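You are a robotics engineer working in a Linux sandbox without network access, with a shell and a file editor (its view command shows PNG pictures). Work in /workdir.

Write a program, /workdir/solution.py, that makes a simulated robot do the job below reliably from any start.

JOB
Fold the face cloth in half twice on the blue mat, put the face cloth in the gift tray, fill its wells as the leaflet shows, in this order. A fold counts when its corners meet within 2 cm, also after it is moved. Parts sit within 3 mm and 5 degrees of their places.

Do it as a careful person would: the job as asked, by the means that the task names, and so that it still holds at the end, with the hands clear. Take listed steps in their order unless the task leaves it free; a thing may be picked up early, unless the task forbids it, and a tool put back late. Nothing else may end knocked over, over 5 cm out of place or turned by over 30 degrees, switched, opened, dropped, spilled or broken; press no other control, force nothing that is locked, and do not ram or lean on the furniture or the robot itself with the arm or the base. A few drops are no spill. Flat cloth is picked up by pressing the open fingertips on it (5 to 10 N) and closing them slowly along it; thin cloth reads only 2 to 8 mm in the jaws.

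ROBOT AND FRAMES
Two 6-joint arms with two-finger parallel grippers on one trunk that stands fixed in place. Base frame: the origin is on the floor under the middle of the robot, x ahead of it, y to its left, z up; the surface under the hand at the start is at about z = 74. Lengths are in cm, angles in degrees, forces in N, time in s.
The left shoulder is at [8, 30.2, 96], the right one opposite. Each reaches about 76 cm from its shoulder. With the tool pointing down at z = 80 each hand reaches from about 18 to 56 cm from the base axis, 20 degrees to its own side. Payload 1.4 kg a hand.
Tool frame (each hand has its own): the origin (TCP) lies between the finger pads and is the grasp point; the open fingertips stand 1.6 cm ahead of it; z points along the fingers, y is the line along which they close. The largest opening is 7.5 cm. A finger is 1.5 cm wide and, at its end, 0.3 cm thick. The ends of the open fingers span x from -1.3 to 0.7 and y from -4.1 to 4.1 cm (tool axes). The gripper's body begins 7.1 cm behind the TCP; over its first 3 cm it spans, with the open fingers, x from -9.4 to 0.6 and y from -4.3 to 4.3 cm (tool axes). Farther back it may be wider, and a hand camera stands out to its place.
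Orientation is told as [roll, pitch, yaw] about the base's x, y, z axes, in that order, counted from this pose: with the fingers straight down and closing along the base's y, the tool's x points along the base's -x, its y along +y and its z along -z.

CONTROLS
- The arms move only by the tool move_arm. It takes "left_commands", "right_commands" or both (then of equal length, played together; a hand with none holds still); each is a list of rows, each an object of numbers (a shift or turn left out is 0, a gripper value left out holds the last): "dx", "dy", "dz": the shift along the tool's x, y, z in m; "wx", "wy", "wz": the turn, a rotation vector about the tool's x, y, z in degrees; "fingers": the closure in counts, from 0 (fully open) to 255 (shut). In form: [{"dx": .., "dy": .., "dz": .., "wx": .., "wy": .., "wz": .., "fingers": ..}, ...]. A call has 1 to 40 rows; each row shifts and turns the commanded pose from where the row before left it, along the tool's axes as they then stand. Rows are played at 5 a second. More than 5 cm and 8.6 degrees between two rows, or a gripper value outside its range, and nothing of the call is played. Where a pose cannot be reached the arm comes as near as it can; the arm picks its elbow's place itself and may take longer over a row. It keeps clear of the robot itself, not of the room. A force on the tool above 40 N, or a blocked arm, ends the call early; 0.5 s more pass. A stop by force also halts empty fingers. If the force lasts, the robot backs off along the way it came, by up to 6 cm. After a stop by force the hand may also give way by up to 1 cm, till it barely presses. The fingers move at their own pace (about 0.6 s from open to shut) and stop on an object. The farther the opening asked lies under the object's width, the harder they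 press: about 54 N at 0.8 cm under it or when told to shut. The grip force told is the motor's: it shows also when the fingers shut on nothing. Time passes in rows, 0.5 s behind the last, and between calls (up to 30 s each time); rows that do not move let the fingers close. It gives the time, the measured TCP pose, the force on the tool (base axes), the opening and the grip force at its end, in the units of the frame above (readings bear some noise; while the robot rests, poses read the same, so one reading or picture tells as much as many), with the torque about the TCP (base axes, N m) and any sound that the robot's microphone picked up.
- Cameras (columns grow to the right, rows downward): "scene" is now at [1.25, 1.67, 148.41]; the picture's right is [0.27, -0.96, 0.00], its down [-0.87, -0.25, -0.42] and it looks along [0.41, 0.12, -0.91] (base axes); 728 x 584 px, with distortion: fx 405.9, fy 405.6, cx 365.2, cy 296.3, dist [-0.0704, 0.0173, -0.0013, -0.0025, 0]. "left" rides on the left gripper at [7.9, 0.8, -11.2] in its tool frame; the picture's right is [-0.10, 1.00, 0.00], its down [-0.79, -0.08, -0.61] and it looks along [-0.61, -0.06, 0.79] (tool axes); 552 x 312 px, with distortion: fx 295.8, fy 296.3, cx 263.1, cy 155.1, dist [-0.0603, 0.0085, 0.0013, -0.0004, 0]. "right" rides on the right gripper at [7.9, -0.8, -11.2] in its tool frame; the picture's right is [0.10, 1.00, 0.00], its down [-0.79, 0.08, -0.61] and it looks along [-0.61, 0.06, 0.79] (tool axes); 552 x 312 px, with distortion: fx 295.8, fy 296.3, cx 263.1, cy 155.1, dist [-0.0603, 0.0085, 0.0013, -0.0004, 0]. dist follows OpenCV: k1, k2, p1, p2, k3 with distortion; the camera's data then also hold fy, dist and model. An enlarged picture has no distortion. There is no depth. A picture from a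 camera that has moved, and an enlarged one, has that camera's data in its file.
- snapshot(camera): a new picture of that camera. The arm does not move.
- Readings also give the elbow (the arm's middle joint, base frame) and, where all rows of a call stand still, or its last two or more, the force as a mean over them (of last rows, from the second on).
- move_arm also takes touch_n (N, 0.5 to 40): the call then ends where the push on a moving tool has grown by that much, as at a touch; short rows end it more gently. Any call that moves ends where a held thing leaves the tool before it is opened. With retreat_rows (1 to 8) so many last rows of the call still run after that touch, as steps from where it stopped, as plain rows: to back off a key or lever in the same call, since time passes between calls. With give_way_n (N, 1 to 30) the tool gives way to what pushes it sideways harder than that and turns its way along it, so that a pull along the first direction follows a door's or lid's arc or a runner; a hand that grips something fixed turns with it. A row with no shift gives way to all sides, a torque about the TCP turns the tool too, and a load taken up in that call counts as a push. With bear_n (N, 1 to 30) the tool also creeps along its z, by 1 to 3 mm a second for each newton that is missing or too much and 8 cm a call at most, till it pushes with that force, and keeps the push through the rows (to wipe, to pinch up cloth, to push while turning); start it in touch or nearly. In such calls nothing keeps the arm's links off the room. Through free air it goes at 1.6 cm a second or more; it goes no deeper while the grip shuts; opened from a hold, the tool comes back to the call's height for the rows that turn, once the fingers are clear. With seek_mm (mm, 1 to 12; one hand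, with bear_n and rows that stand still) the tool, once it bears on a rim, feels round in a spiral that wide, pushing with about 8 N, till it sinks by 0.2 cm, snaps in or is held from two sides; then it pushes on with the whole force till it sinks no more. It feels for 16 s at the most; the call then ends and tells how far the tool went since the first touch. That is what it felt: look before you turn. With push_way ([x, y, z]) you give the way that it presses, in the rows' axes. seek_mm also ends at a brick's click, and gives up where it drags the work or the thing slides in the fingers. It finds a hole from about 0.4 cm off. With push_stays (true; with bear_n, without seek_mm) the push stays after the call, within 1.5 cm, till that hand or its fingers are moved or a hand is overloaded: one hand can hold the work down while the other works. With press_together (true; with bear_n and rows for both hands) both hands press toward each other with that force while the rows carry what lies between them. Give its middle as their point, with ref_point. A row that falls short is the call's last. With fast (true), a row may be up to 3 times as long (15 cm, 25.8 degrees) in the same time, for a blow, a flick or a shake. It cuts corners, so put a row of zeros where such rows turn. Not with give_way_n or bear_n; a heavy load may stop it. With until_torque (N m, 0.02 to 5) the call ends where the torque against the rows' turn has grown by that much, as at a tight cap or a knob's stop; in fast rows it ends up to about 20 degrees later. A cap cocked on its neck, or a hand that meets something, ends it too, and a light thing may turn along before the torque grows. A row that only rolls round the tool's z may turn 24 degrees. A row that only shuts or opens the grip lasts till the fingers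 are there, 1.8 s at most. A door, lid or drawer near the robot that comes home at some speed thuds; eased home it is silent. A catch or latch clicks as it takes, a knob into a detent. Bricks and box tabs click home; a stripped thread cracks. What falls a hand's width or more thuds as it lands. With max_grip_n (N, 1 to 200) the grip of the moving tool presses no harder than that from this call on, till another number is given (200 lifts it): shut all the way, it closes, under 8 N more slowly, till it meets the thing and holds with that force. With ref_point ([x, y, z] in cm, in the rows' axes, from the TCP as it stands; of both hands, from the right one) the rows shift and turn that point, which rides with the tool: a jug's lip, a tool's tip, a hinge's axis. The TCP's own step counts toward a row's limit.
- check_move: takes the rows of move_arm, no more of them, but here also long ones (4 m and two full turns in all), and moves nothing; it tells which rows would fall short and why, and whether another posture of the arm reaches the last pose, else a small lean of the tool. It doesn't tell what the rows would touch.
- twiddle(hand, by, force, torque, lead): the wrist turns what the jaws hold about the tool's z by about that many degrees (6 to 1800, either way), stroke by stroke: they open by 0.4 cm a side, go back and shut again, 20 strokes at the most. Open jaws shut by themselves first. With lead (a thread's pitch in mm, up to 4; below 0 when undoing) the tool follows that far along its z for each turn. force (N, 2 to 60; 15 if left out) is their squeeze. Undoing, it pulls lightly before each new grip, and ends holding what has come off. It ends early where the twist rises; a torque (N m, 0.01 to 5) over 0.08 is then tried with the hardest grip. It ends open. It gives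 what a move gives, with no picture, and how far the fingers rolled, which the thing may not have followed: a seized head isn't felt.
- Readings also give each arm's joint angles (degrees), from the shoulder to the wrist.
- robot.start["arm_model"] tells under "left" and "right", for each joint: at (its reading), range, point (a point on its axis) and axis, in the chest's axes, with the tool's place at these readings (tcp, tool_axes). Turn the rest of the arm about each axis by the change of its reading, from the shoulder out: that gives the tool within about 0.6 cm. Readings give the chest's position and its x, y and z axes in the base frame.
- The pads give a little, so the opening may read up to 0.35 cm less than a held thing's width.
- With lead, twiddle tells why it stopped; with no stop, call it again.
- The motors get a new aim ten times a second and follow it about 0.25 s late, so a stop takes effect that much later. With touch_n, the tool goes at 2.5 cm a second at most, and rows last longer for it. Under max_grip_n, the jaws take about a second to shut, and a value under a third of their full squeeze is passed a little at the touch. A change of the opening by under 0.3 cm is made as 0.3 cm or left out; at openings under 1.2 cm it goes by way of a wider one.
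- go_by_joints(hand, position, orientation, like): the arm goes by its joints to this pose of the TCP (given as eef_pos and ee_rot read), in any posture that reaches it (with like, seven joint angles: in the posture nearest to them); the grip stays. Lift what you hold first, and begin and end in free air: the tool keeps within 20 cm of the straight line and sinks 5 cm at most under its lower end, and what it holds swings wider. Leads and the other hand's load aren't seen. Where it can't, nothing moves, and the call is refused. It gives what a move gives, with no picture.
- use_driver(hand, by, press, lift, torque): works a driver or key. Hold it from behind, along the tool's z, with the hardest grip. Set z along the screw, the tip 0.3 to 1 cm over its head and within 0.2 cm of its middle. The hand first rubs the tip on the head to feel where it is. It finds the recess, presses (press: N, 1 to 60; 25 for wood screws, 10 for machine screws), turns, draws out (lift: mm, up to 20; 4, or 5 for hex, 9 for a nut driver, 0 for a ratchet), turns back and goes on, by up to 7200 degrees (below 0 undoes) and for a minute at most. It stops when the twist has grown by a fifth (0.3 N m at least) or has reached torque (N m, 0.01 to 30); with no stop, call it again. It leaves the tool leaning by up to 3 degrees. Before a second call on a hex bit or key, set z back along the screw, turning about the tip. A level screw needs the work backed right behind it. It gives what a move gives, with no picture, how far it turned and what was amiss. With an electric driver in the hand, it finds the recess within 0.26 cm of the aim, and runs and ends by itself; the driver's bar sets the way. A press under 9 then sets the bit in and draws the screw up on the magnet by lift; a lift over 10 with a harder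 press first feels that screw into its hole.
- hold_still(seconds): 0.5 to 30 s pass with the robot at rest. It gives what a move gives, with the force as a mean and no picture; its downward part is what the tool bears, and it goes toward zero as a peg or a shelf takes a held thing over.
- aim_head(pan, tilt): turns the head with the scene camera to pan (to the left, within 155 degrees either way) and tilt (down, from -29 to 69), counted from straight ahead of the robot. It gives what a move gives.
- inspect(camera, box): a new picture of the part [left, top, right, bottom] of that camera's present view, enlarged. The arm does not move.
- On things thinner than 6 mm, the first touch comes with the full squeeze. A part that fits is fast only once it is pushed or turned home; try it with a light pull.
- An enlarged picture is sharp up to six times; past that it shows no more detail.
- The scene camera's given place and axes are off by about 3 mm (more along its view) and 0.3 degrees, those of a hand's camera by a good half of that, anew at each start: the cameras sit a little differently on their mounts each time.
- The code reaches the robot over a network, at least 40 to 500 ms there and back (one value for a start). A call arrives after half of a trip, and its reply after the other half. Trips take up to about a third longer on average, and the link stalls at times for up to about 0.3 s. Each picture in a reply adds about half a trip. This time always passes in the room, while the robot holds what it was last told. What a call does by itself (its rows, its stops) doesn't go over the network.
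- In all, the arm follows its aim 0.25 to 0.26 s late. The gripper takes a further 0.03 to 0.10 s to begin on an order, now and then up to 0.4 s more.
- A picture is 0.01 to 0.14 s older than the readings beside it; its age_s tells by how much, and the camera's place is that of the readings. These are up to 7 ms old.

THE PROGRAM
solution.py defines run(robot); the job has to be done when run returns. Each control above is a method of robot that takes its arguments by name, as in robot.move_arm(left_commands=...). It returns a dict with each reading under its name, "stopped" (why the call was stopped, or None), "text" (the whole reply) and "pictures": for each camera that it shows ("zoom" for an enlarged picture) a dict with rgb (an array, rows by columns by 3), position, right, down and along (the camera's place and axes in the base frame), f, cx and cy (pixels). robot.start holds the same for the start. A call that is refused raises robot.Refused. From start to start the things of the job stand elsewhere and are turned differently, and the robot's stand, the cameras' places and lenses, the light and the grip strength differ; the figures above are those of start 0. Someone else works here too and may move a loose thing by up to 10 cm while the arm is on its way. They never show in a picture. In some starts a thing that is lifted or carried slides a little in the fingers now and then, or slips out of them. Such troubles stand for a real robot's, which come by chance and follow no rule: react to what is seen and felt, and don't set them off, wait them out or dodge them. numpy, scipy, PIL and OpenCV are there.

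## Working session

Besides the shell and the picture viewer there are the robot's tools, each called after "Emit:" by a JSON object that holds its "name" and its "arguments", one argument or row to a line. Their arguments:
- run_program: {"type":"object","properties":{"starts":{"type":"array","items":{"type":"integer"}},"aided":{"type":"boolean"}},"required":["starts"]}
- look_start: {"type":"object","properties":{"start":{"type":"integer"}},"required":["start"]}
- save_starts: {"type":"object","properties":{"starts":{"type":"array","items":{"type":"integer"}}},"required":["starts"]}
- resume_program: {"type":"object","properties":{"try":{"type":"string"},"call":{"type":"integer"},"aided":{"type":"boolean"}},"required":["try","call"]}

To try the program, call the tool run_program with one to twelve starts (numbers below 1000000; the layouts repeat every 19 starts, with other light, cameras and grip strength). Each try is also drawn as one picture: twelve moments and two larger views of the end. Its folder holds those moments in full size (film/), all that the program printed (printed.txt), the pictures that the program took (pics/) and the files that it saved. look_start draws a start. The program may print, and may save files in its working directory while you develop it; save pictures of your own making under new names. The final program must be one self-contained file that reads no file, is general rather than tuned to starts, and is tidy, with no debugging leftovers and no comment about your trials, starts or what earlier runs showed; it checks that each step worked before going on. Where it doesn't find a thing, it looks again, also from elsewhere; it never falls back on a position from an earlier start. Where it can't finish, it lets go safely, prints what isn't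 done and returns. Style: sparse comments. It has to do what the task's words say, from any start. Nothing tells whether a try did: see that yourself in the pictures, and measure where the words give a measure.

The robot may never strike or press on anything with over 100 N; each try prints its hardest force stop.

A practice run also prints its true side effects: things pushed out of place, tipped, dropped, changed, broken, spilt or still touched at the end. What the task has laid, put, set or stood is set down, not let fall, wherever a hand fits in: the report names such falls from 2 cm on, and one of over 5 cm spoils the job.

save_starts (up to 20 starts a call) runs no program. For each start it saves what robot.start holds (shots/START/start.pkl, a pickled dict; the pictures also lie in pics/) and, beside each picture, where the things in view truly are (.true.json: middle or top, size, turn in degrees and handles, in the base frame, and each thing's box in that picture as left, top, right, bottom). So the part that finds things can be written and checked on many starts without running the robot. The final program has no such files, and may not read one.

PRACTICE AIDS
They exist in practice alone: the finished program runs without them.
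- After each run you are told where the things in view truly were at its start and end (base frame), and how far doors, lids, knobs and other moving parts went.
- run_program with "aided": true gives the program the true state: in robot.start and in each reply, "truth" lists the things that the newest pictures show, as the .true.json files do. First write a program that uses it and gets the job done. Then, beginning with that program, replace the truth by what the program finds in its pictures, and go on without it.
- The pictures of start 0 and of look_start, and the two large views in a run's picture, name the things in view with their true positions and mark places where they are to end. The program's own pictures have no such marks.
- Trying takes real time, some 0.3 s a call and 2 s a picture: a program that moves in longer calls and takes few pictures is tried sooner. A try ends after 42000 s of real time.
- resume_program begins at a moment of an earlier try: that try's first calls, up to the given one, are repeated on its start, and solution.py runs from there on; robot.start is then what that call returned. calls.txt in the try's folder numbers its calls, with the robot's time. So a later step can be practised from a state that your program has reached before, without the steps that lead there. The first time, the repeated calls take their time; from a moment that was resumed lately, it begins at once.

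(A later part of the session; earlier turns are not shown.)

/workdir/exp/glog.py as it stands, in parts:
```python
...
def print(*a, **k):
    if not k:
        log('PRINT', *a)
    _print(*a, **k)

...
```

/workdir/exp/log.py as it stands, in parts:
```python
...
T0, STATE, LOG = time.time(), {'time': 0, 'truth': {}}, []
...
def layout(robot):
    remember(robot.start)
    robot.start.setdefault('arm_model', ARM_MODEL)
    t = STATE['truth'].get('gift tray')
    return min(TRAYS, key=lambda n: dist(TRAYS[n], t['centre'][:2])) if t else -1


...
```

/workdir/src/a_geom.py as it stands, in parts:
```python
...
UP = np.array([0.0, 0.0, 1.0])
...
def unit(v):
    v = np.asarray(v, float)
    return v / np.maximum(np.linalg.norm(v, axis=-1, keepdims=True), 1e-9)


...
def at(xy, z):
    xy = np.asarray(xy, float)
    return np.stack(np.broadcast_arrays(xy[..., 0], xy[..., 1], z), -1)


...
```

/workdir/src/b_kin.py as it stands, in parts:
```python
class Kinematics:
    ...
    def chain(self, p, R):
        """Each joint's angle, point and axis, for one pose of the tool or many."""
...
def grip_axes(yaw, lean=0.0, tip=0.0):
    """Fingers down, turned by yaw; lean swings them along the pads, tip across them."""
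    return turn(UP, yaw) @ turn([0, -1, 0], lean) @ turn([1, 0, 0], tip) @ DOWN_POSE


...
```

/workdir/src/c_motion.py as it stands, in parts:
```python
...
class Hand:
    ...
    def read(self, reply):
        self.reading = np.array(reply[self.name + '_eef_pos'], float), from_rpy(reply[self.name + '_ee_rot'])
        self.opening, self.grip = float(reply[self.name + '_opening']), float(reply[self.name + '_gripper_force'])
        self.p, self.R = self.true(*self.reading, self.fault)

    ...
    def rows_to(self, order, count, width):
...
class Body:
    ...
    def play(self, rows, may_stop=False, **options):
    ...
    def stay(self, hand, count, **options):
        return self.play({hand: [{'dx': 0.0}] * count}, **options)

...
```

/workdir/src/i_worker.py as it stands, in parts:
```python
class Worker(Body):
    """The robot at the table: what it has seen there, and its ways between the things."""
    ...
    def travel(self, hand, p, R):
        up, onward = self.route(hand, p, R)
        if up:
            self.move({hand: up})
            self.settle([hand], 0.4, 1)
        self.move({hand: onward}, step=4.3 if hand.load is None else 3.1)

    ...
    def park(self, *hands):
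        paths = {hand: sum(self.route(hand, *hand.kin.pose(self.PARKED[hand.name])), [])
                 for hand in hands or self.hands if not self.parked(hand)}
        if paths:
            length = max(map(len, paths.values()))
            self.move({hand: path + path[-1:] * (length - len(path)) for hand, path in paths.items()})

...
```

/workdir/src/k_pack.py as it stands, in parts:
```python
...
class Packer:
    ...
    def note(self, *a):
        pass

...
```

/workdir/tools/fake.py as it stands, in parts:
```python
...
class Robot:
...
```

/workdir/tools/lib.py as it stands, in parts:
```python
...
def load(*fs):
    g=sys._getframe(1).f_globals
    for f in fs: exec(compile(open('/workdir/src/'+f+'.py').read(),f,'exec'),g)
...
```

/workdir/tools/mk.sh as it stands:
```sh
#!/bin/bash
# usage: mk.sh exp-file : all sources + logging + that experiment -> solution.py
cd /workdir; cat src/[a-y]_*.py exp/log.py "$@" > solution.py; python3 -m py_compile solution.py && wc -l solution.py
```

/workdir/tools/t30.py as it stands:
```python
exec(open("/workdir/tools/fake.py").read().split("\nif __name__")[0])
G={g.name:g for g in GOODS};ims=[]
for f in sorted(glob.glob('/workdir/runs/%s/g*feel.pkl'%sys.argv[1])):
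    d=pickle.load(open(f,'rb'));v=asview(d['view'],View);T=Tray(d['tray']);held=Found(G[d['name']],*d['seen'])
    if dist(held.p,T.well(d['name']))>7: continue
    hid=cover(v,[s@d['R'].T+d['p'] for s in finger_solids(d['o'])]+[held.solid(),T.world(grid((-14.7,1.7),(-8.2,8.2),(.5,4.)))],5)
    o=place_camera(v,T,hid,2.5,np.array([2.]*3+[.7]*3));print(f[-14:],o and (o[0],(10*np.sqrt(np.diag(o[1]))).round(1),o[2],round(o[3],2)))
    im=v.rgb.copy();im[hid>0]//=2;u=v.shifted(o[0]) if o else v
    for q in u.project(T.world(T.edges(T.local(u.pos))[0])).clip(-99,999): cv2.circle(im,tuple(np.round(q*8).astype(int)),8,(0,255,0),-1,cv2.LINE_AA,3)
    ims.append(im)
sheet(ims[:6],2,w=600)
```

```bash
cd /workdir; awk -F/ '$1>=292 && $1<=312 || $1>=494 && $1<=532' runs/023_start1/log.txt | cut -c1-200; sed -i 's#runs/%s/g#%s/g#; s#sheet(ims\[:6\],2,w=600)#sheet([ims[i] for i in eval(sys.argv[2])],2,w=600)#' tools/t30.py; python3 tools/t30.py data/r023 '(2,3,6,7,8,9,11,12)' >/dev/null
```

```text
 294/ 143    31r  l[ 47.4 -12.4  80.9] e[1 0 5] Fz-0 o4.48 [ 47.5 -12.4  79.8] t1 y113.0 WELL[0 4]
 294/ 146     feel d[-1  1  1] r[0 3 0] s0.99 [ 47.5 -12.4  79.8] t1 y113.0 WELL[0 4]
 294/ 146     tray x[-0.3 -0.2 -0.4 -0.   0.2 -0.1] sd[1.9 2.6 2.6 1.  0.5 0.7] n126 share0.83
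 294/ 146     well d[ -2  -1 -39] r[-1 -3  0] s0.00 [ 47.5 -12.4  79.8] t1 y113.0 WELL[0 4]
 296/ 150    2r  l[ 47.2 -12.3  78.7] e[ 1  2 -1] Fz-3 o4.48 [ 47.5 -12.1  77.4] t1 y113.0 WELL[0 7]
 297/ 152    1r  l[ 47.  -12.5  78.6] e[-2  0 -1] Fz-1 o4.48 [ 47.4 -12.3  77.4] t2 y113.0 WELL[-1  5]
 298/ 155    1r  l[ 47.2 -12.6  79. ] e[ 1 -2  2] Fz-0 o4.48 [ 47.6 -12.5  77.9] t3 y113.0 WELL[1 3]
 299/ 158    1r  l[ 47.  -12.3  78.5] e[-1  2 -3] Fz-2 o4.48 [ 47.3 -12.2  77.3] t2 y113.0 WELL[-2  6]
 299/ 160     feel d[-1  0  1] r[0 0 1] s1.01 [ 47.3 -12.2  77.3] t2 y113.0 WELL[-2  6]
 299/ 160     tray x[-0.  -0.1 -0.1  0.1  0.3 -0.2] sd[1.3 2.1 1.4 0.5 0.3 0.5] n126 share0.74
 299/ 160     well d[  0  -2 -13] r[ 0 -1  0] s0.00 [ 47.3 -12.2  77.3] t2 y113.0 WELL[-2  6]
 301/ 164    1r  l[ 46.8 -12.3  78.4] e[-2  2 -2] Fz-1 o4.48 [ 47.1 -12.1  77.2] t2 y114.0 WELL[-4  7]
 302/ 166    1r  l[ 47.  -12.5  78.6] e[0 0 0] Fz-3 o4.48 [ 47.3 -12.4  77.4] t3 y113.0 WELL[-2  4]
 306/ 175    14r bear_n  l[ 47.3 -12.8  77.3] e[0 0 0] Fz6 o4.48 [ 47.7 -12.7  76.3] t4 y113.0 WELL[2 1]
 308/ 181    1r  l[ 47.3 -12.8  77.4] e[0 0 1] Fz0 o5.38 [ 47.4 -12.5  75.9] t0 y113.0 WELL[-1  3]
 309/ 183    3r  l[ 45.9 -11.5  82.4] e[-2  1 -8] Fz-2 o5.38 [ 47.4 -12.5  75.9] t0 y113.0 WELL[-1  3]
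 496/ 650    11r  r[ 41.6 -19.   81.1] e[-3 -5  4] Fz1 o2.56 [ 41.3 -18.6  80.6] t1 y92.0 WELL[-2 -5]
 496/ 652     feel d[-4  0  1] r[0 5 0] s1.22 [ 41.3 -18.6  80.6] t1 y92.0 WELL[-2 -5]
 496/ 652     tray x[-1.   5.8 -0.5  2.   0.2  0.1] sd[2.6 9.6 1.6 3.3 0.7 0.6] n68 share0.58
 496/ 652     well d[ -2   2 -39] r[ 6 -6 -2] s0.00 [ 41.3 -18.6  80.6] t1 y92.0 WELL[-2 -5]
 498/ 656    2r  r[ 41.  -19.4  79.2] e[-3 -4  3] Fz-1 o2.56 [ 40.8 -18.9  78.7] t8 y94.0 WELL[-7 -8]
 499/ 659    1r  r[ 41.4 -18.9  79. ] e[0 1 1] Fz0 o2.56 [ 41.2 -18.4  78.6] t9 y94.0 WELL[-3 -3]
 500/ 661    1r  r[ 41.3 -19.1  78.7] e[-1 -1 -1] Fz1 o2.56 [ 41.  -18.5  78.3] t9 y94.0 WELL[-5 -4]
 501/ 664    1r  r[ 41.5 -18.9  78.9] e[1 1 0] Fz-1 o2.56 [ 41.3 -18.4  78.5] t9 y94.0 WELL[-2 -3]
 501/ 666     feel d[ 4  0 -2] r[-1 -1  0] s1.17 [ 41.3 -18.4  78.5] t9 y94.0 WELL[-2 -3]
 501/ 666     tray x[ 0.1  1.5  0.6  0.7 -0.2 -0.1] sd[2.5 5.8 1.5 1.8 0.4 1. ] n83 share0.74
 501/ 666     well d[  0   4 -18] r[-4  2  2] s0.00 [ 41.3 -18.4  78.5] t9 y94.0 WELL[-2 -3]
 503/ 671    1r  r[ 41.8 -18.3  78.8] e[2 1 1] Fz1 o2.56 [ 41.6 -17.9  78.3] t6 y93.0 WELL[1 1]
 504/ 674    1r  r[ 41.7 -18.4  78.7] e[1 0 0] Fz1 o2.56 [ 41.5 -18.   78.2] t6 y92.0 WELL[0 1]
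 505/ 676    1r  r[ 41.5 -18.4  78.6] e[ 0  1 -1] Fz0 o2.56 [ 41.3 -18.   78.2] t6 y92.0 WELL[-2  1]
 506/ 678    1r  r[ 41.4 -18.5  78.5] e[-1  0 -1] Fz-2 o2.56 [ 41.2 -18.1  78.1] t5 y92.0 WELL[-3  0]
 510/ 690    14r bear_n  r[ 41.4 -18.4  77.8] e[0 0 0] Fz6 o2.56 [ 41.3 -17.9  77.5] t2 y92.0 WELL[-2  2]
 526/ 749    5r bear_n seek_mm  r[ 41.4 -18.2  77.2] e[0 0 0] Fz10 o2.56 [ 41.2 -17.7  77.5] t1 y92.0 WELL[-3  4]
 528/ 754    1r  r[ 41.7 -18.2  77.2] e[3 0 0] Fz11 o3.36 [ 41.7 -17.9  77.4] t20 y92.0 WELL[2 1]
 529/ 761    4r  r[ 41.7 -18.   82.7] e[ 1  3 -5] Fz-2 o3.36 [ 42.  -18.   76.6] t27 y93.0 WELL[5 0]
```

View /workdir/pics/a.png

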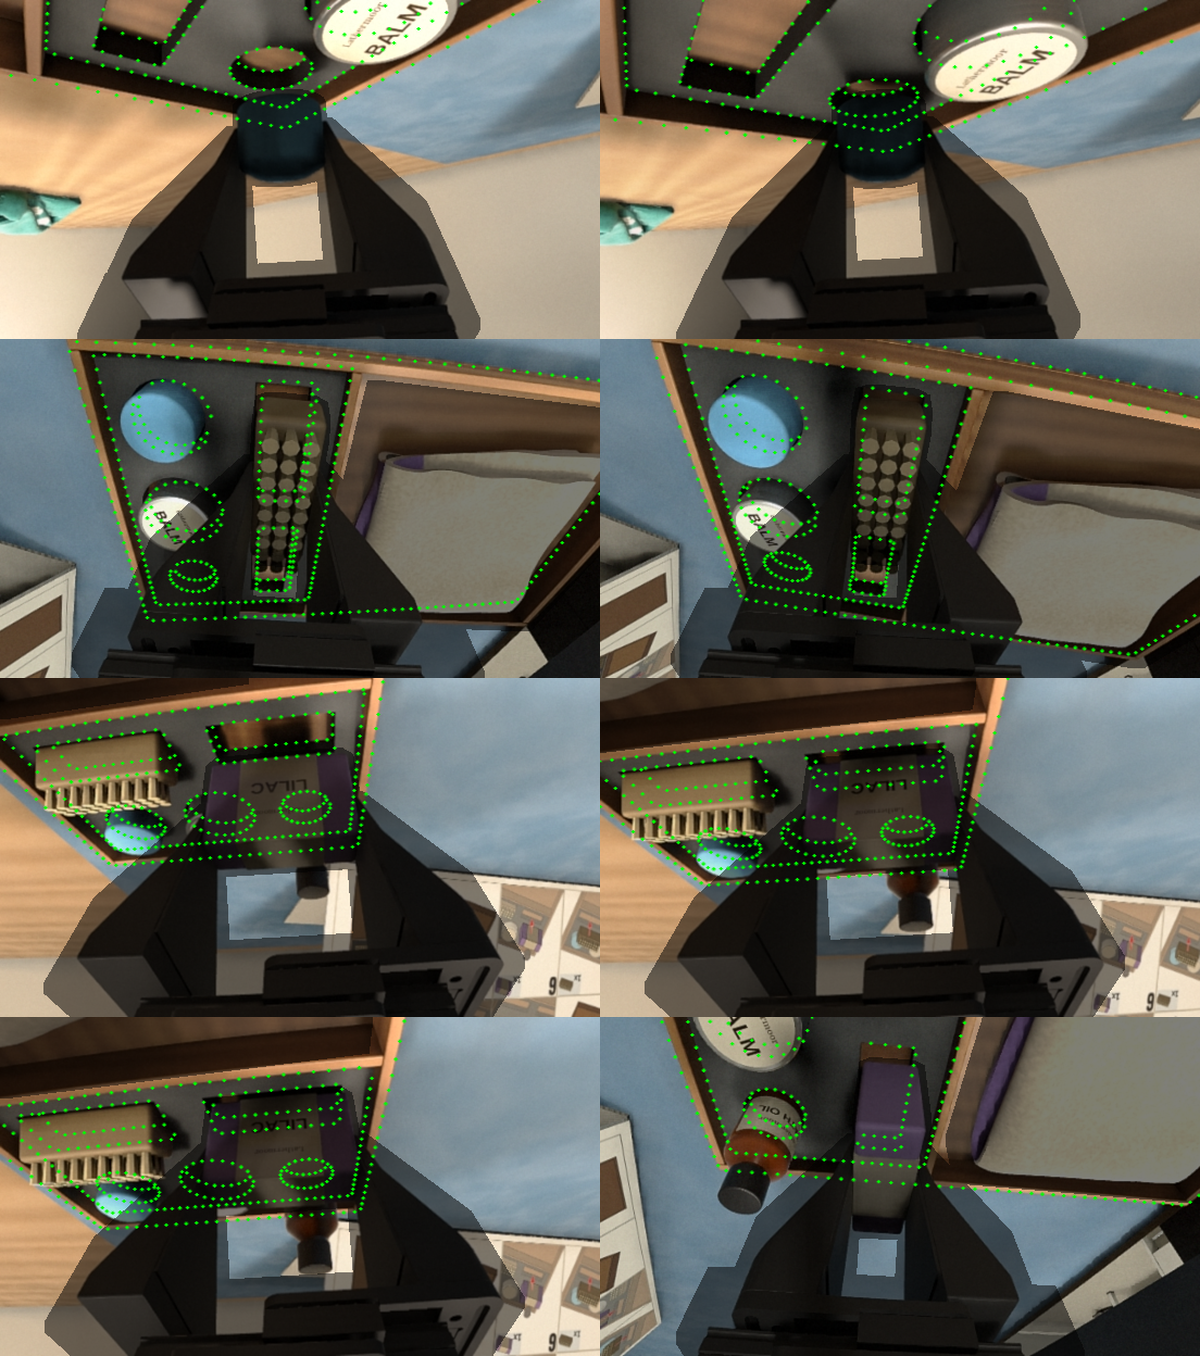

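```bash
cd /workdir; cat > exp/e10.py <<'Q'
def run(robot):
    layout(robot);w=Worker(robot);w.park();dice=np.random.default_rng(int(robot.start['left_joint angles'][0]*10)%100+1);D=[]
    for h,p,R in ((w.right,np.array([44,-12,84.]),grip_axes(60,10)),(w.left,np.array([46,-6,84.]),grip_axes(-45,25))):
        w.travel(h,p,R)
        def rec(tag):
            r=STATE['reply'];D.append((h.name,tag,h.order,h.reading,r[h.name+'_joint angles'],r['time']))
        rec('start');w.stay(h,3);rec('stay');w.stay(h,3);rec('stay');w.note(robot.hold_still(seconds=2));rec('hold')
        q=p.copy()
        for n in (1,4):
            for i in range(24):
                d=unit(dice.normal(size=3)-(q-p)*2)*dice.choice([.07,.15,.3]);q=q+d
                w.play({h:h.rows_to((q,R),n,h.width)});rec('step%d'%n)
        for i in range(10):
            q=p+at(dice.normal(size=2)*.15,0)
            w.play({h:h.rows_to((q+UP*1.2,R),2,h.width)+h.rows_to((q,R),4,h.width)});rec('down')
            if i>6:
                w.play({h:h.rows_to((q-UP*.5,R),3,h.width)});rec('more')
                w.play({h:h.rows_to((q-UP*1.,R),3,h.width)});rec('more')
        w.park(h)
    pickle.dump(D,open('steps.pkl','wb'))
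Q
tools/mk.sh exp/e10.py
```

```text
1977 solution.py
```

Emit:
{"name": "run_program", "arguments": {
  "starts": [1,3],
  "aided": true
}}

```text
start 1: the program ran to its end; ended at 212 s after 139 calls; force stops 0; side effects: none; picture: runs/024_start1/film.png
truly, at the start (base frame, cm): face cloth middle [34.3, 17.5, 76.2], its own corners [[35.4, 25.1, 74.8], [28.9, 17.5, 74.3], [34.0, 3.3, 74.3], [42.2, 24.9, 74.4]], 33% lying open; blue mat top [52.2, 22.0, 74.0], turned 90.0 degrees; gift tray top [28.3, -13.9, 74.5], turned 93.0 degrees; gift tray middle [34.8, -13.6, 75.4], turned -87.0 degrees; bath oil bottle middle [30.9, 39.8, 77.8], turned 45.0 degrees; balm tin middle [29.3, 50.2, 76.3], turned 160.0 degrees; bath fizzer middle [21.6, 63.4, 76.5], turned 139.0 degrees; lilac soap middle [44.6, 64.3, 77.2], turned 126.0 degrees; nail brush middle [42.6, 43.8, 76.4], turned 56.0 degrees; goods board middle [33.0, 55.0, 74.4], turned -90.0 degrees
truly, at the end (base frame, cm): face cloth middle [34.3, 17.5, 76.2], its own corners [[35.4, 25.1, 74.8], [28.9, 17.5, 74.3], [34.0, 3.3, 74.3], [42.2, 24.9, 74.4]], 33% lying open; blue mat top [52.2, 22.0, 74.0], turned 90.0 degrees; gift tray top [28.3, -13.9, 74.5], turned 93.0 degrees; gift tray middle [34.8, -13.6, 75.4], turned -87.0 degrees; bath oil bottle middle [30.9, 39.8, 77.8], turned 45.0 degrees; balm tin middle [29.3, 50.2, 76.3], turned 160.0 degrees; bath fizzer middle [21.6, 63.4, 76.5], turned 139.0 degrees; lilac soap middle [44.6, 64.3, 77.2], turned 126.0 degrees; nail brush middle [42.6, 43.8, 76.4], turned 56.0 degrees; goods board middle [33.0, 55.0, 74.4], turned -90.0 degrees; teal t-shirt middle [37.2, -79.0, 76.2], its own corners (two of the hem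, then the upper outer ends) [[32.1, -81.3, 74.3], [37.6, -78.4, 74.2], [40.4, -85.2, 74.1], [32.8, -67.5, 74.1]], the middle of its top edge [41.7, -75.5, 74.2], 22% lying open

start 3: the program ran to its end; ended at 201 s after 139 calls; force stops 0; side effects: none; picture: runs/024_start3/film.png
truly, at the start (base frame, cm): face cloth middle [38.0, 17.7, 76.2], its own corners [[41.5, 24.7, 74.3], [33.3, 19.3, 74.3], [34.2, 3.9, 74.3], [48.1, 21.7, 74.5]], 33% lying open; blue mat top [52.2, 17.0, 74.0], turned 90.0 degrees; gift tray top [31.8, -14.4, 74.5], turned 75.0 degrees; gift tray middle [38.1, -16.0, 75.4], turned -105.0 degrees; bath oil bottle middle [28.8, 32.2, 77.8], turned -138.0 degrees; balm tin middle [24.7, 39.6, 76.0], turned 166.0 degrees; bath fizzer middle [33.1, 61.0, 76.1], turned 176.0 degrees; lilac soap middle [45.6, 55.7, 77.2], turned -45.0 degrees; nail brush middle [37.7, 32.6, 75.7], turned -44.0 degrees; goods board middle [33.0, 50.0, 74.4], turned -90.0 degrees
truly, at the end (base frame, cm): face cloth middle [38.0, 17.7, 76.2], its own corners [[41.5, 24.7, 74.3], [33.3, 19.3, 74.3], [34.2, 3.9, 74.3], [48.1, 21.7, 74.5]], 33% lying open; blue mat top [52.2, 17.0, 74.0], turned 90.0 degrees; gift tray top [31.8, -14.4, 74.5], turned 75.0 degrees; gift tray middle [38.1, -16.0, 75.4], turned -105.0 degrees; bath oil bottle middle [28.8, 32.2, 77.8], turned -138.0 degrees; balm tin middle [24.7, 39.6, 76.0], turned 166.0 degrees; bath fizzer middle [33.1, 61.0, 76.1], turned 176.0 degrees; lilac soap middle [45.6, 55.7, 77.2], turned -45.0 degrees; nail brush middle [37.7, 32.6, 75.7], turned -44.0 degrees
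```

```bash
cd /workdir; cp runs/024_start1/steps.pkl data/steps1.pkl; cp runs/024_start3/steps.pkl data/steps3.pkl; cat > tools/t33.py <<'Q'
exec(open("/workdir/tools/fake.py").read().split("\nif __name__")[0])
np.set_printoptions(precision=1,suppress=True,linewidth=200,sign=' ')
w=Worker(Robot(1))
for n in sys.argv[1]:
  D=pickle.load(open('data/steps%s.pkl'%n,'rb'));last=None
  for name,tag,o,r,j,t in D:
    if name!=sys.argv[2]: continue
    k=getattr(w,name).kin;qo,qr=k.chain(*o)[0],k.chain(*r)[0]
    if last: print('%-5s'%tag,'cmd',np.round(10*(o[0]-last[0]),1),'err',np.round(10*(r[0]-o[0]),1),'dq',np.round(100*(qo-last[2])).astype(int)[:4],'eq',np.round(100*(qr-qo)).astype(int)[:4])
    last=o[0],r[0],qo
Q
python3 tools/t33.py 1 right
```

```text
stay  cmd [ 0.  0.  0.] err [-2.   1.   1.6] dq [ 0  0  0  0] eq [ 25 -54  53 -15]
stay  cmd [ 0.  0.  0.] err [-2.   1.   1.5] dq [ 0  0  0  0] eq [ 22 -49  46  -8]
hold  cmd [ 0.  0.  0.] err [-2.   1.   1.5] dq [ 0  0  0  0] eq [ 22 -49  46  -8]
step1 cmd [-1.8 -0.4  2.3] err [-1.5  1.3 -0. ] dq [  6 -57  39  17] eq [ 24 -16  29 -14]
step1 cmd [-0.1  1.2 -0.9] err [-2.1  0.6  0.6] dq [ 15  15  -4 -13] eq [ 17 -35  46  -6]
step1 cmd [ 0.3  0.5 -0.4] err [-2.4  0.   0.7] dq [  5  13 -13   0] eq [ 12 -47  61  -9]
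step1 cmd [-1.3 -0.3 -0.6] err [-3.1 -0.4  0.3] dq [  4 -24  56 -32] eq [ 12 -41  60   8]
step1 cmd [ 0.1 -0.1 -0.7] err [-3.1 -0.2  0.6] dq [ -2   8   4 -11] eq [ 15 -42  55  15]
step1 cmd [-1.6  0.9  2.4] err [-2.3  1.  -0.2] dq [ 20 -40   9  29] eq [ 26 -20  38  -3]
step1 cmd [-0.5  1.4 -0.3] err [-2.4  0.4  0.1] dq [19  7 -3 -5] eq [ 19 -31  51  -3]
step1 cmd [ 0.6  0.3  0.3] err [-3.   0.1 -0.3] dq [  0  11 -26  15] eq [ 19 -43  77 -18]
step1 cmd [ 1.9 -1.6 -1.6] err [-2.9  0.3  1.8] dq [-31  34 -18 -13] eq [ 19 -62  61   7]
step1 cmd [ 0.6 -1.  -0.9] err [-3.3  0.2  2.4] dq [-16   9   6 -14] eq [ 20 -76  68  13]
step1 cmd [-0.8 -1.2  0.6] err [-2.6  1.3  1.8] dq [ -9 -30  38  -6] eq [ 29 -48  37  16]
step1 cmd [-1.3 -1.4 -2.3] err [-4.2 -0.2 -0.5] dq [ -9 -22  91 -69] eq [ 22 -33  69  12]
step1 cmd [-0.1  0.7  1.3] err [-3.8 -0.3 -0.8] dq [  9  -6 -21  26] eq [ 20 -36  81 -10]
step1 cmd [ 2.6 -0.1  1.5] err [-2.3  1.   2.1] dq [ -16   38 -101   64] eq [ 25 -73  71 -22]
step1 cmd [-0.8  0.3  1.2] err [-2.   0.8  1.4] dq [  9 -22   8  13] eq [ 20 -50  49  -8]
step1 cmd [ 0.4 -0.3 -3. ] err [-3.7  1.4  2.6] dq [ -6  27  26 -52] eq [ 39 -66  48  30]
step1 cmd [ 0.8 -0.1  1.2] err [-3.6  1.2  1.9] dq [ -6   6 -40  35] eq [ 33 -68  70   2]
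step1 cmd [-0.8 -1.3 -2.6] err [-3.6  1.   1.8] dq [-11  -9  76 -66] eq [ 32 -62  61  13]
step1 cmd [ 0.3  0.1  0.6] err [-3.7 -0.   1.1] dq [ -1   2 -18  16] eq [ 21 -68  88  -8]
step1 cmd [ 0.4  0.4 -0.4] err [-4.  -0.4  1.6] dq [  3  14 -13  -1] eq [ 17 -81  97  -4]
step1 cmd [ 1.2  0.8 -0.4] err [-3.6  0.3  2.9] dq [  3  34 -48  13] eq [ 22 -97  93  -6]
step1 cmd [ 0.5  0.7  1.2] err [-2.9  0.9  2.6] dq [  6   8 -42  34] eq [ 27 -88  86 -20]
step1 cmd [ 0.2  0.7  0.1] err [-2.6  0.8  2.3] dq [  7  10 -17   7] eq [ 24 -81  82 -24]
step1 cmd [-1.   0.7 -0.8] err [-2.  -0.1  2.8] dq [ 14  -7  33 -27] eq [ 10 -83  72 -11]
step4 cmd [-1.4 -1.7  2. ] err [-2.7 -0.2  0.9] dq [-12 -59  51   9] eq [ 10 -57  74 -12]
step4 cmd [ 0.7  0.2  0. ] err [-3.2 -1.   1.2] dq [ -1  15 -25  10] eq [  6 -67  85  -3]
step4 cmd [ 0.9  0.7  1. ] err [-1.2 -0.1  2.7] dq [  3  15 -51  35] eq [  2 -73  56 -13]
step4 cmd [-0.2  0.1 -0.7] err [-2.7  0.1  2.4] dq [  2   2  13 -15] eq [ 15 -77  71  -2]
step4 cmd [ 0.5 -1.1 -0.9] err [-3.1  0.6  2.7] dq [-16   5  13 -16] eq [ 26 -75  62  12]
step4 cmd [ 0.8  0.5 -1.2] err [-4.3  0.3  3.7] dq [  1  29 -22  -8] eq [  27 -105   86   24]
step4 cmd [-2.3  1.2  1.5] err [-4.1 -0.6  0.9] dq [ 28 -46  42   1] eq [ 16 -67  92   5]
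step4 cmd [ 0.7 -0.   0. ] err [-3.6 -0.   1.9] dq [ -4  13 -23  10] eq [ 21 -72  76  10]
step4 cmd [ 0.4 -0.3 -0.5] err [-3.5  0.6  2.5] dq [-6  8 -3 -5] eq [ 29 -82  78   5]
step4 cmd [-0.1 -0.2  0.7] err [-3.   0.3  2.1] dq [-2 -9 -1 10] eq [ 22 -72  71   0]
step4 cmd [ 0.3 -1.3  0.7] err [-2.9  1.4  1.6] dq [-17 -12   4  10] eq [ 32 -63  68 -15]
step4 cmd [ 0.  -0.4  3. ] err [-3.1  1.5  1.5] dq [ -4 -25 -30  55] eq [ 36 -45  40  18]
step4 cmd [ 0.   0.7  0.1] err [-4.5  0.6  1.5] dq [  8   6 -12   5] eq [ 34 -81  99  -6]
step4 cmd [ 0.5  0.5 -0.2] err [-3.4  0.5  2.6] dq [  3  15 -21   6] eq [ 25 -88  85  -6]
step4 cmd [-0.5  0.3 -0.4] err [-1.8  1.5  3.6] dq [  6  -3  15 -13] eq [ 29 -69  28  19]
step4 cmd [ 0.6 -0.3  0.1] err [-2.1  0.5  3.4] dq [ -7   9 -18  10] eq [ 18 -81  54   5]
step4 cmd [ 0.3  0.3 -1.4] err [-4.4  0.4  3.5] dq [  1  19   3 -22] eq [  28 -102   87   19]
step4 cmd [-0.5 -0.4  0.3] err [-4.4  0.5  2.1] dq [ -2 -16  20  -4] eq [ 31 -84  90   6]
step4 cmd [-0.4  3.  -0.3] err [-3.9 -0.4  2.2] dq [ 37  23 -31   5] eq [ 19 -84  87  12]
step4 cmd [-0.1 -0.6 -1.4] err [-4.3 -0.   2.7] dq [ -6   2  30 -31] eq [ 26 -93  91  17]
step4 cmd [-0.   0.4  0.6] err [-4.1  1.2  2.5] dq [  5  -2 -11  12] eq [ 38 -95 100 -11]
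step4 cmd [ 1.4 -0.5 -0. ] err [-3.9  1.1  2.2] dq [-14  24 -40  17] eq [ 33 -99 113 -30]
step4 cmd [-2.8 -0.8 -0.4] err [-3.9  0.9  1.4] dq [  7 -60 113 -53] eq [ 33 -52  54  26]
step4 cmd [ 1.3 -2.7 -0.2] err [-5.4  2.2  1. ] dq [-40   2   1   1] eq [ 57 -66  88   3]
down  cmd [ 0.3  3.3 -0.2] err [-4.2  1.6  2.3] dq [ 37  38 -57  16] eq [ 42 -78  76   8]
down  cmd [-1.2 -1.7  0. ] err [-4.9  1.4  3.4] dq [-14 -39  66 -25] eq [  44 -102   89   18]
down  cmd [ 0.2 -0.2  0. ] err [-4.7  1.3  4.6] dq [-4  3 -4  2] eq [  42 -109   71   42]
down  cmd [ 1.4 -0.5  0. ] err [-5.8  0.2  4.1] dq [-14  23 -38  17] eq [  33 -138  132    9]
down  cmd [-0.4  0.9  0. ] err [-3.9  2.3  4.5] dq [13  1 -2 -1] eq [ 49 -83  32  56]
down  cmd [ 1.9 -2.1  0. ] err [-5.   2.1  6.5] dq [-37  18 -30  16] eq [  52 -122   50   74]
down  cmd [-0.9 -0.   0. ] err [-4.6  1.9  5.3] dq [  5 -18  31 -13] eq [  49 -100   40   70]
down  cmd [-2.2  0.4  0. ] err [-4.3  1.2  6.1] dq [ 17 -39  65 -28] eq [  37 -112   41   75]
more  cmd [ 0.  0. -5.] err [-4.1  1.1  5.9] dq [  0  39  55 -94] eq [  35 -109   41   72]
more  cmd [ 0.  0. -5.] err [-4.4  1.7  5.2] dq [  0  40  53 -93] eq [  44 -105   52   57]
down  cmd [  2.5   0.3  10. ] err [-4.   1.4  7.2] dq [ -11  -29 -194  223] eq [  38 -113   18   99]
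more  cmd [ 0.  0. -5.] err [-4.4  0.9  5.5] dq [  0  38  56 -94] eq [  34 -115   61   57]
more  cmd [ 0.  0. -5.] err [-4.4  1.3  5.2] dq [  0  40  53 -93] eq [  39 -110   60   52]
down  cmd [  1.8   1.5  10. ] err [-4.8  1.   4.9] dq [   7  -29 -192  220] eq [  37 -117   80   41]
more  cmd [ 0.  0. -5.] err [-5.   1.3  5.5] dq [  0  38  56 -94] eq [  42 -124   77   50]
more  cmd [ 0.  0. -5.] err [-4.5  2.   6.9] dq [  0  40  53 -93] eq [  48 -119   36   87]
```

```bash
cd /workdir; cat > tools/t34.py <<'Q'
import pickle,numpy as np
np.set_printoptions(precision=2,suppress=True,linewidth=200)
for n in '13':
  D=pickle.load(open('data/steps%s.pkl'%n,'rb'))
  for name in ('right','left'):
    d=[x for x in D if x[0]==name];o=np.array([x[2][0] for x in d])*10;r=np.array([x[3][0] for x in d])*10;tag=np.array([x[1] for x in d])[1:]
    de=np.diff(r-o,axis=0);dc=np.diff(o,axis=0);e=(r-o)
    for t in ('step1','step4','down','more'):
        k=tag==t;g=[np.polyfit(dc[k,a],de[k,a],1)[0] if dc[k,a].std()>0.01 else 0 for a in range(3)]
        print(n,name,t,'sd',de[k].std(0),'mean',de[k].mean(0),'gain-1',np.array(g),'ac',np.array([np.corrcoef(de[k][1:,a],de[k][:-1,a])[0,1] for a in range(3)]),'errsd',e[1:][k].std(0))
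Q
python3 tools/t34.py
```

```text
1 right step1 sd [0.7  0.69 1.09] mean [-0.   -0.05  0.05] gain-1 [ 0.1  -0.02 -0.17] ac [-0.1  -0.11 -0.14] errsd [0.71 0.58 1.13]
1 right step4 sd [0.97 0.69 0.98] mean [-0.14  0.1  -0.08] gain-1 [-0.07 -0.32 -0.41] ac [-0.11 -0.2  -0.21] errsd [0.94 0.73 0.84]
1 right down sd [0.93 0.84 1.02] mean [ 0.11 -0.16  0.68] gain-1 [-0.22  0.05  0.02] ac [-0.74 -0.37 -0.41] errsd [0.54 0.58 1.39]
1 right more sd [0.31 0.41 0.97] mean [-0.03  0.23 -0.15] gain-1 [0 0 0] ac [-0.28 -0.53  0.54] errsd [0.29 0.35 0.59]
1 left step1 sd [0.92 0.85 1.23] mean [-0.03 -0.04  0.01] gain-1 [ 0.22 -0.15 -0.26] ac [ 0.08 -0.09  0.17] errsd [1.23 0.95 1.6 ]
1 left step4 sd [1.2  1.41 2.08] mean [-0.04  0.03 -0.2 ] gain-1 [ 0.5   0.31 -0.35] ac [-0.32 -0.27 -0.26] errsd [0.98 1.03 1.75]
1 left down sd [0.62 0.64 2.07] mean [-0.2   0.13  0.2 ] gain-1 [ 0.03  0.05 -0.24] ac [-0.27 -0.26 -0.05] errsd [0.58 0.6  0.89]
1 left more sd [0.4  0.69 0.8 ] mean [ 0.17 -0.05  0.45] gain-1 [0 0 0] ac [-0.4  -0.44 -0.03] errsd [0.33 0.44 0.42]
3 right step1 sd [0.63 0.52 0.78] mean [ 0.02  0.01 -0.05] gain-1 [-0.03 -0.12 -0.4 ] ac [-0.05 -0.39 -0.24] errsd [0.78 0.41 1.06]
3 right step4 sd [0.54 0.47 1.11] mean [0.05 0.04 0.03] gain-1 [ 0.12 -0.05 -0.84] ac [-0.23 -0.48 -0.15] errsd [0.62 0.41 0.94]
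3 right down sd [0.43 0.45 0.63] mean [0.02 0.02 0.44] gain-1 [-0.07 -0.04 -0.02] ac [-0.45 -0.32 -0.65] errsd [0.32 0.25 0.85]
3 right more sd [0.59 0.23 0.53] mean [-0.    0.08 -0.05] gain-1 [0 0 0] ac [-0.27 -0.23 -0.44] errsd [0.26 0.16 0.56]
3 left step1 sd [0.61 0.46 1.38] mean [ 0.05 -0.02 -0.07] gain-1 [ 0.06 -0.09 -0.57] ac [-0.31 -0.27 -0.04] errsd [0.61 0.56 1.35]
3 left step4 sd [0.59 0.73 0.96] mean [-0.03  0.04  0.16] gain-1 [ 0.2  -0.19 -0.48] ac [ 0.12 -0.23 -0.02] errsd [0.69 0.74 1.42]
3 left down sd [0.3  0.27 0.76] mean [-0.14  0.14 -0.1 ] gain-1 [-0.03 -0.09 -0.05] ac [-0.24 -0.53 -0.29] errsd [0.38 0.48 0.39]
3 left more sd [0.38 0.38 0.49] mean [ 0.08 -0.1   0.27] gain-1 [0 0 0] ac [-0.3   0.16  0.63] errsd [0.26 0.41 0.56]
```

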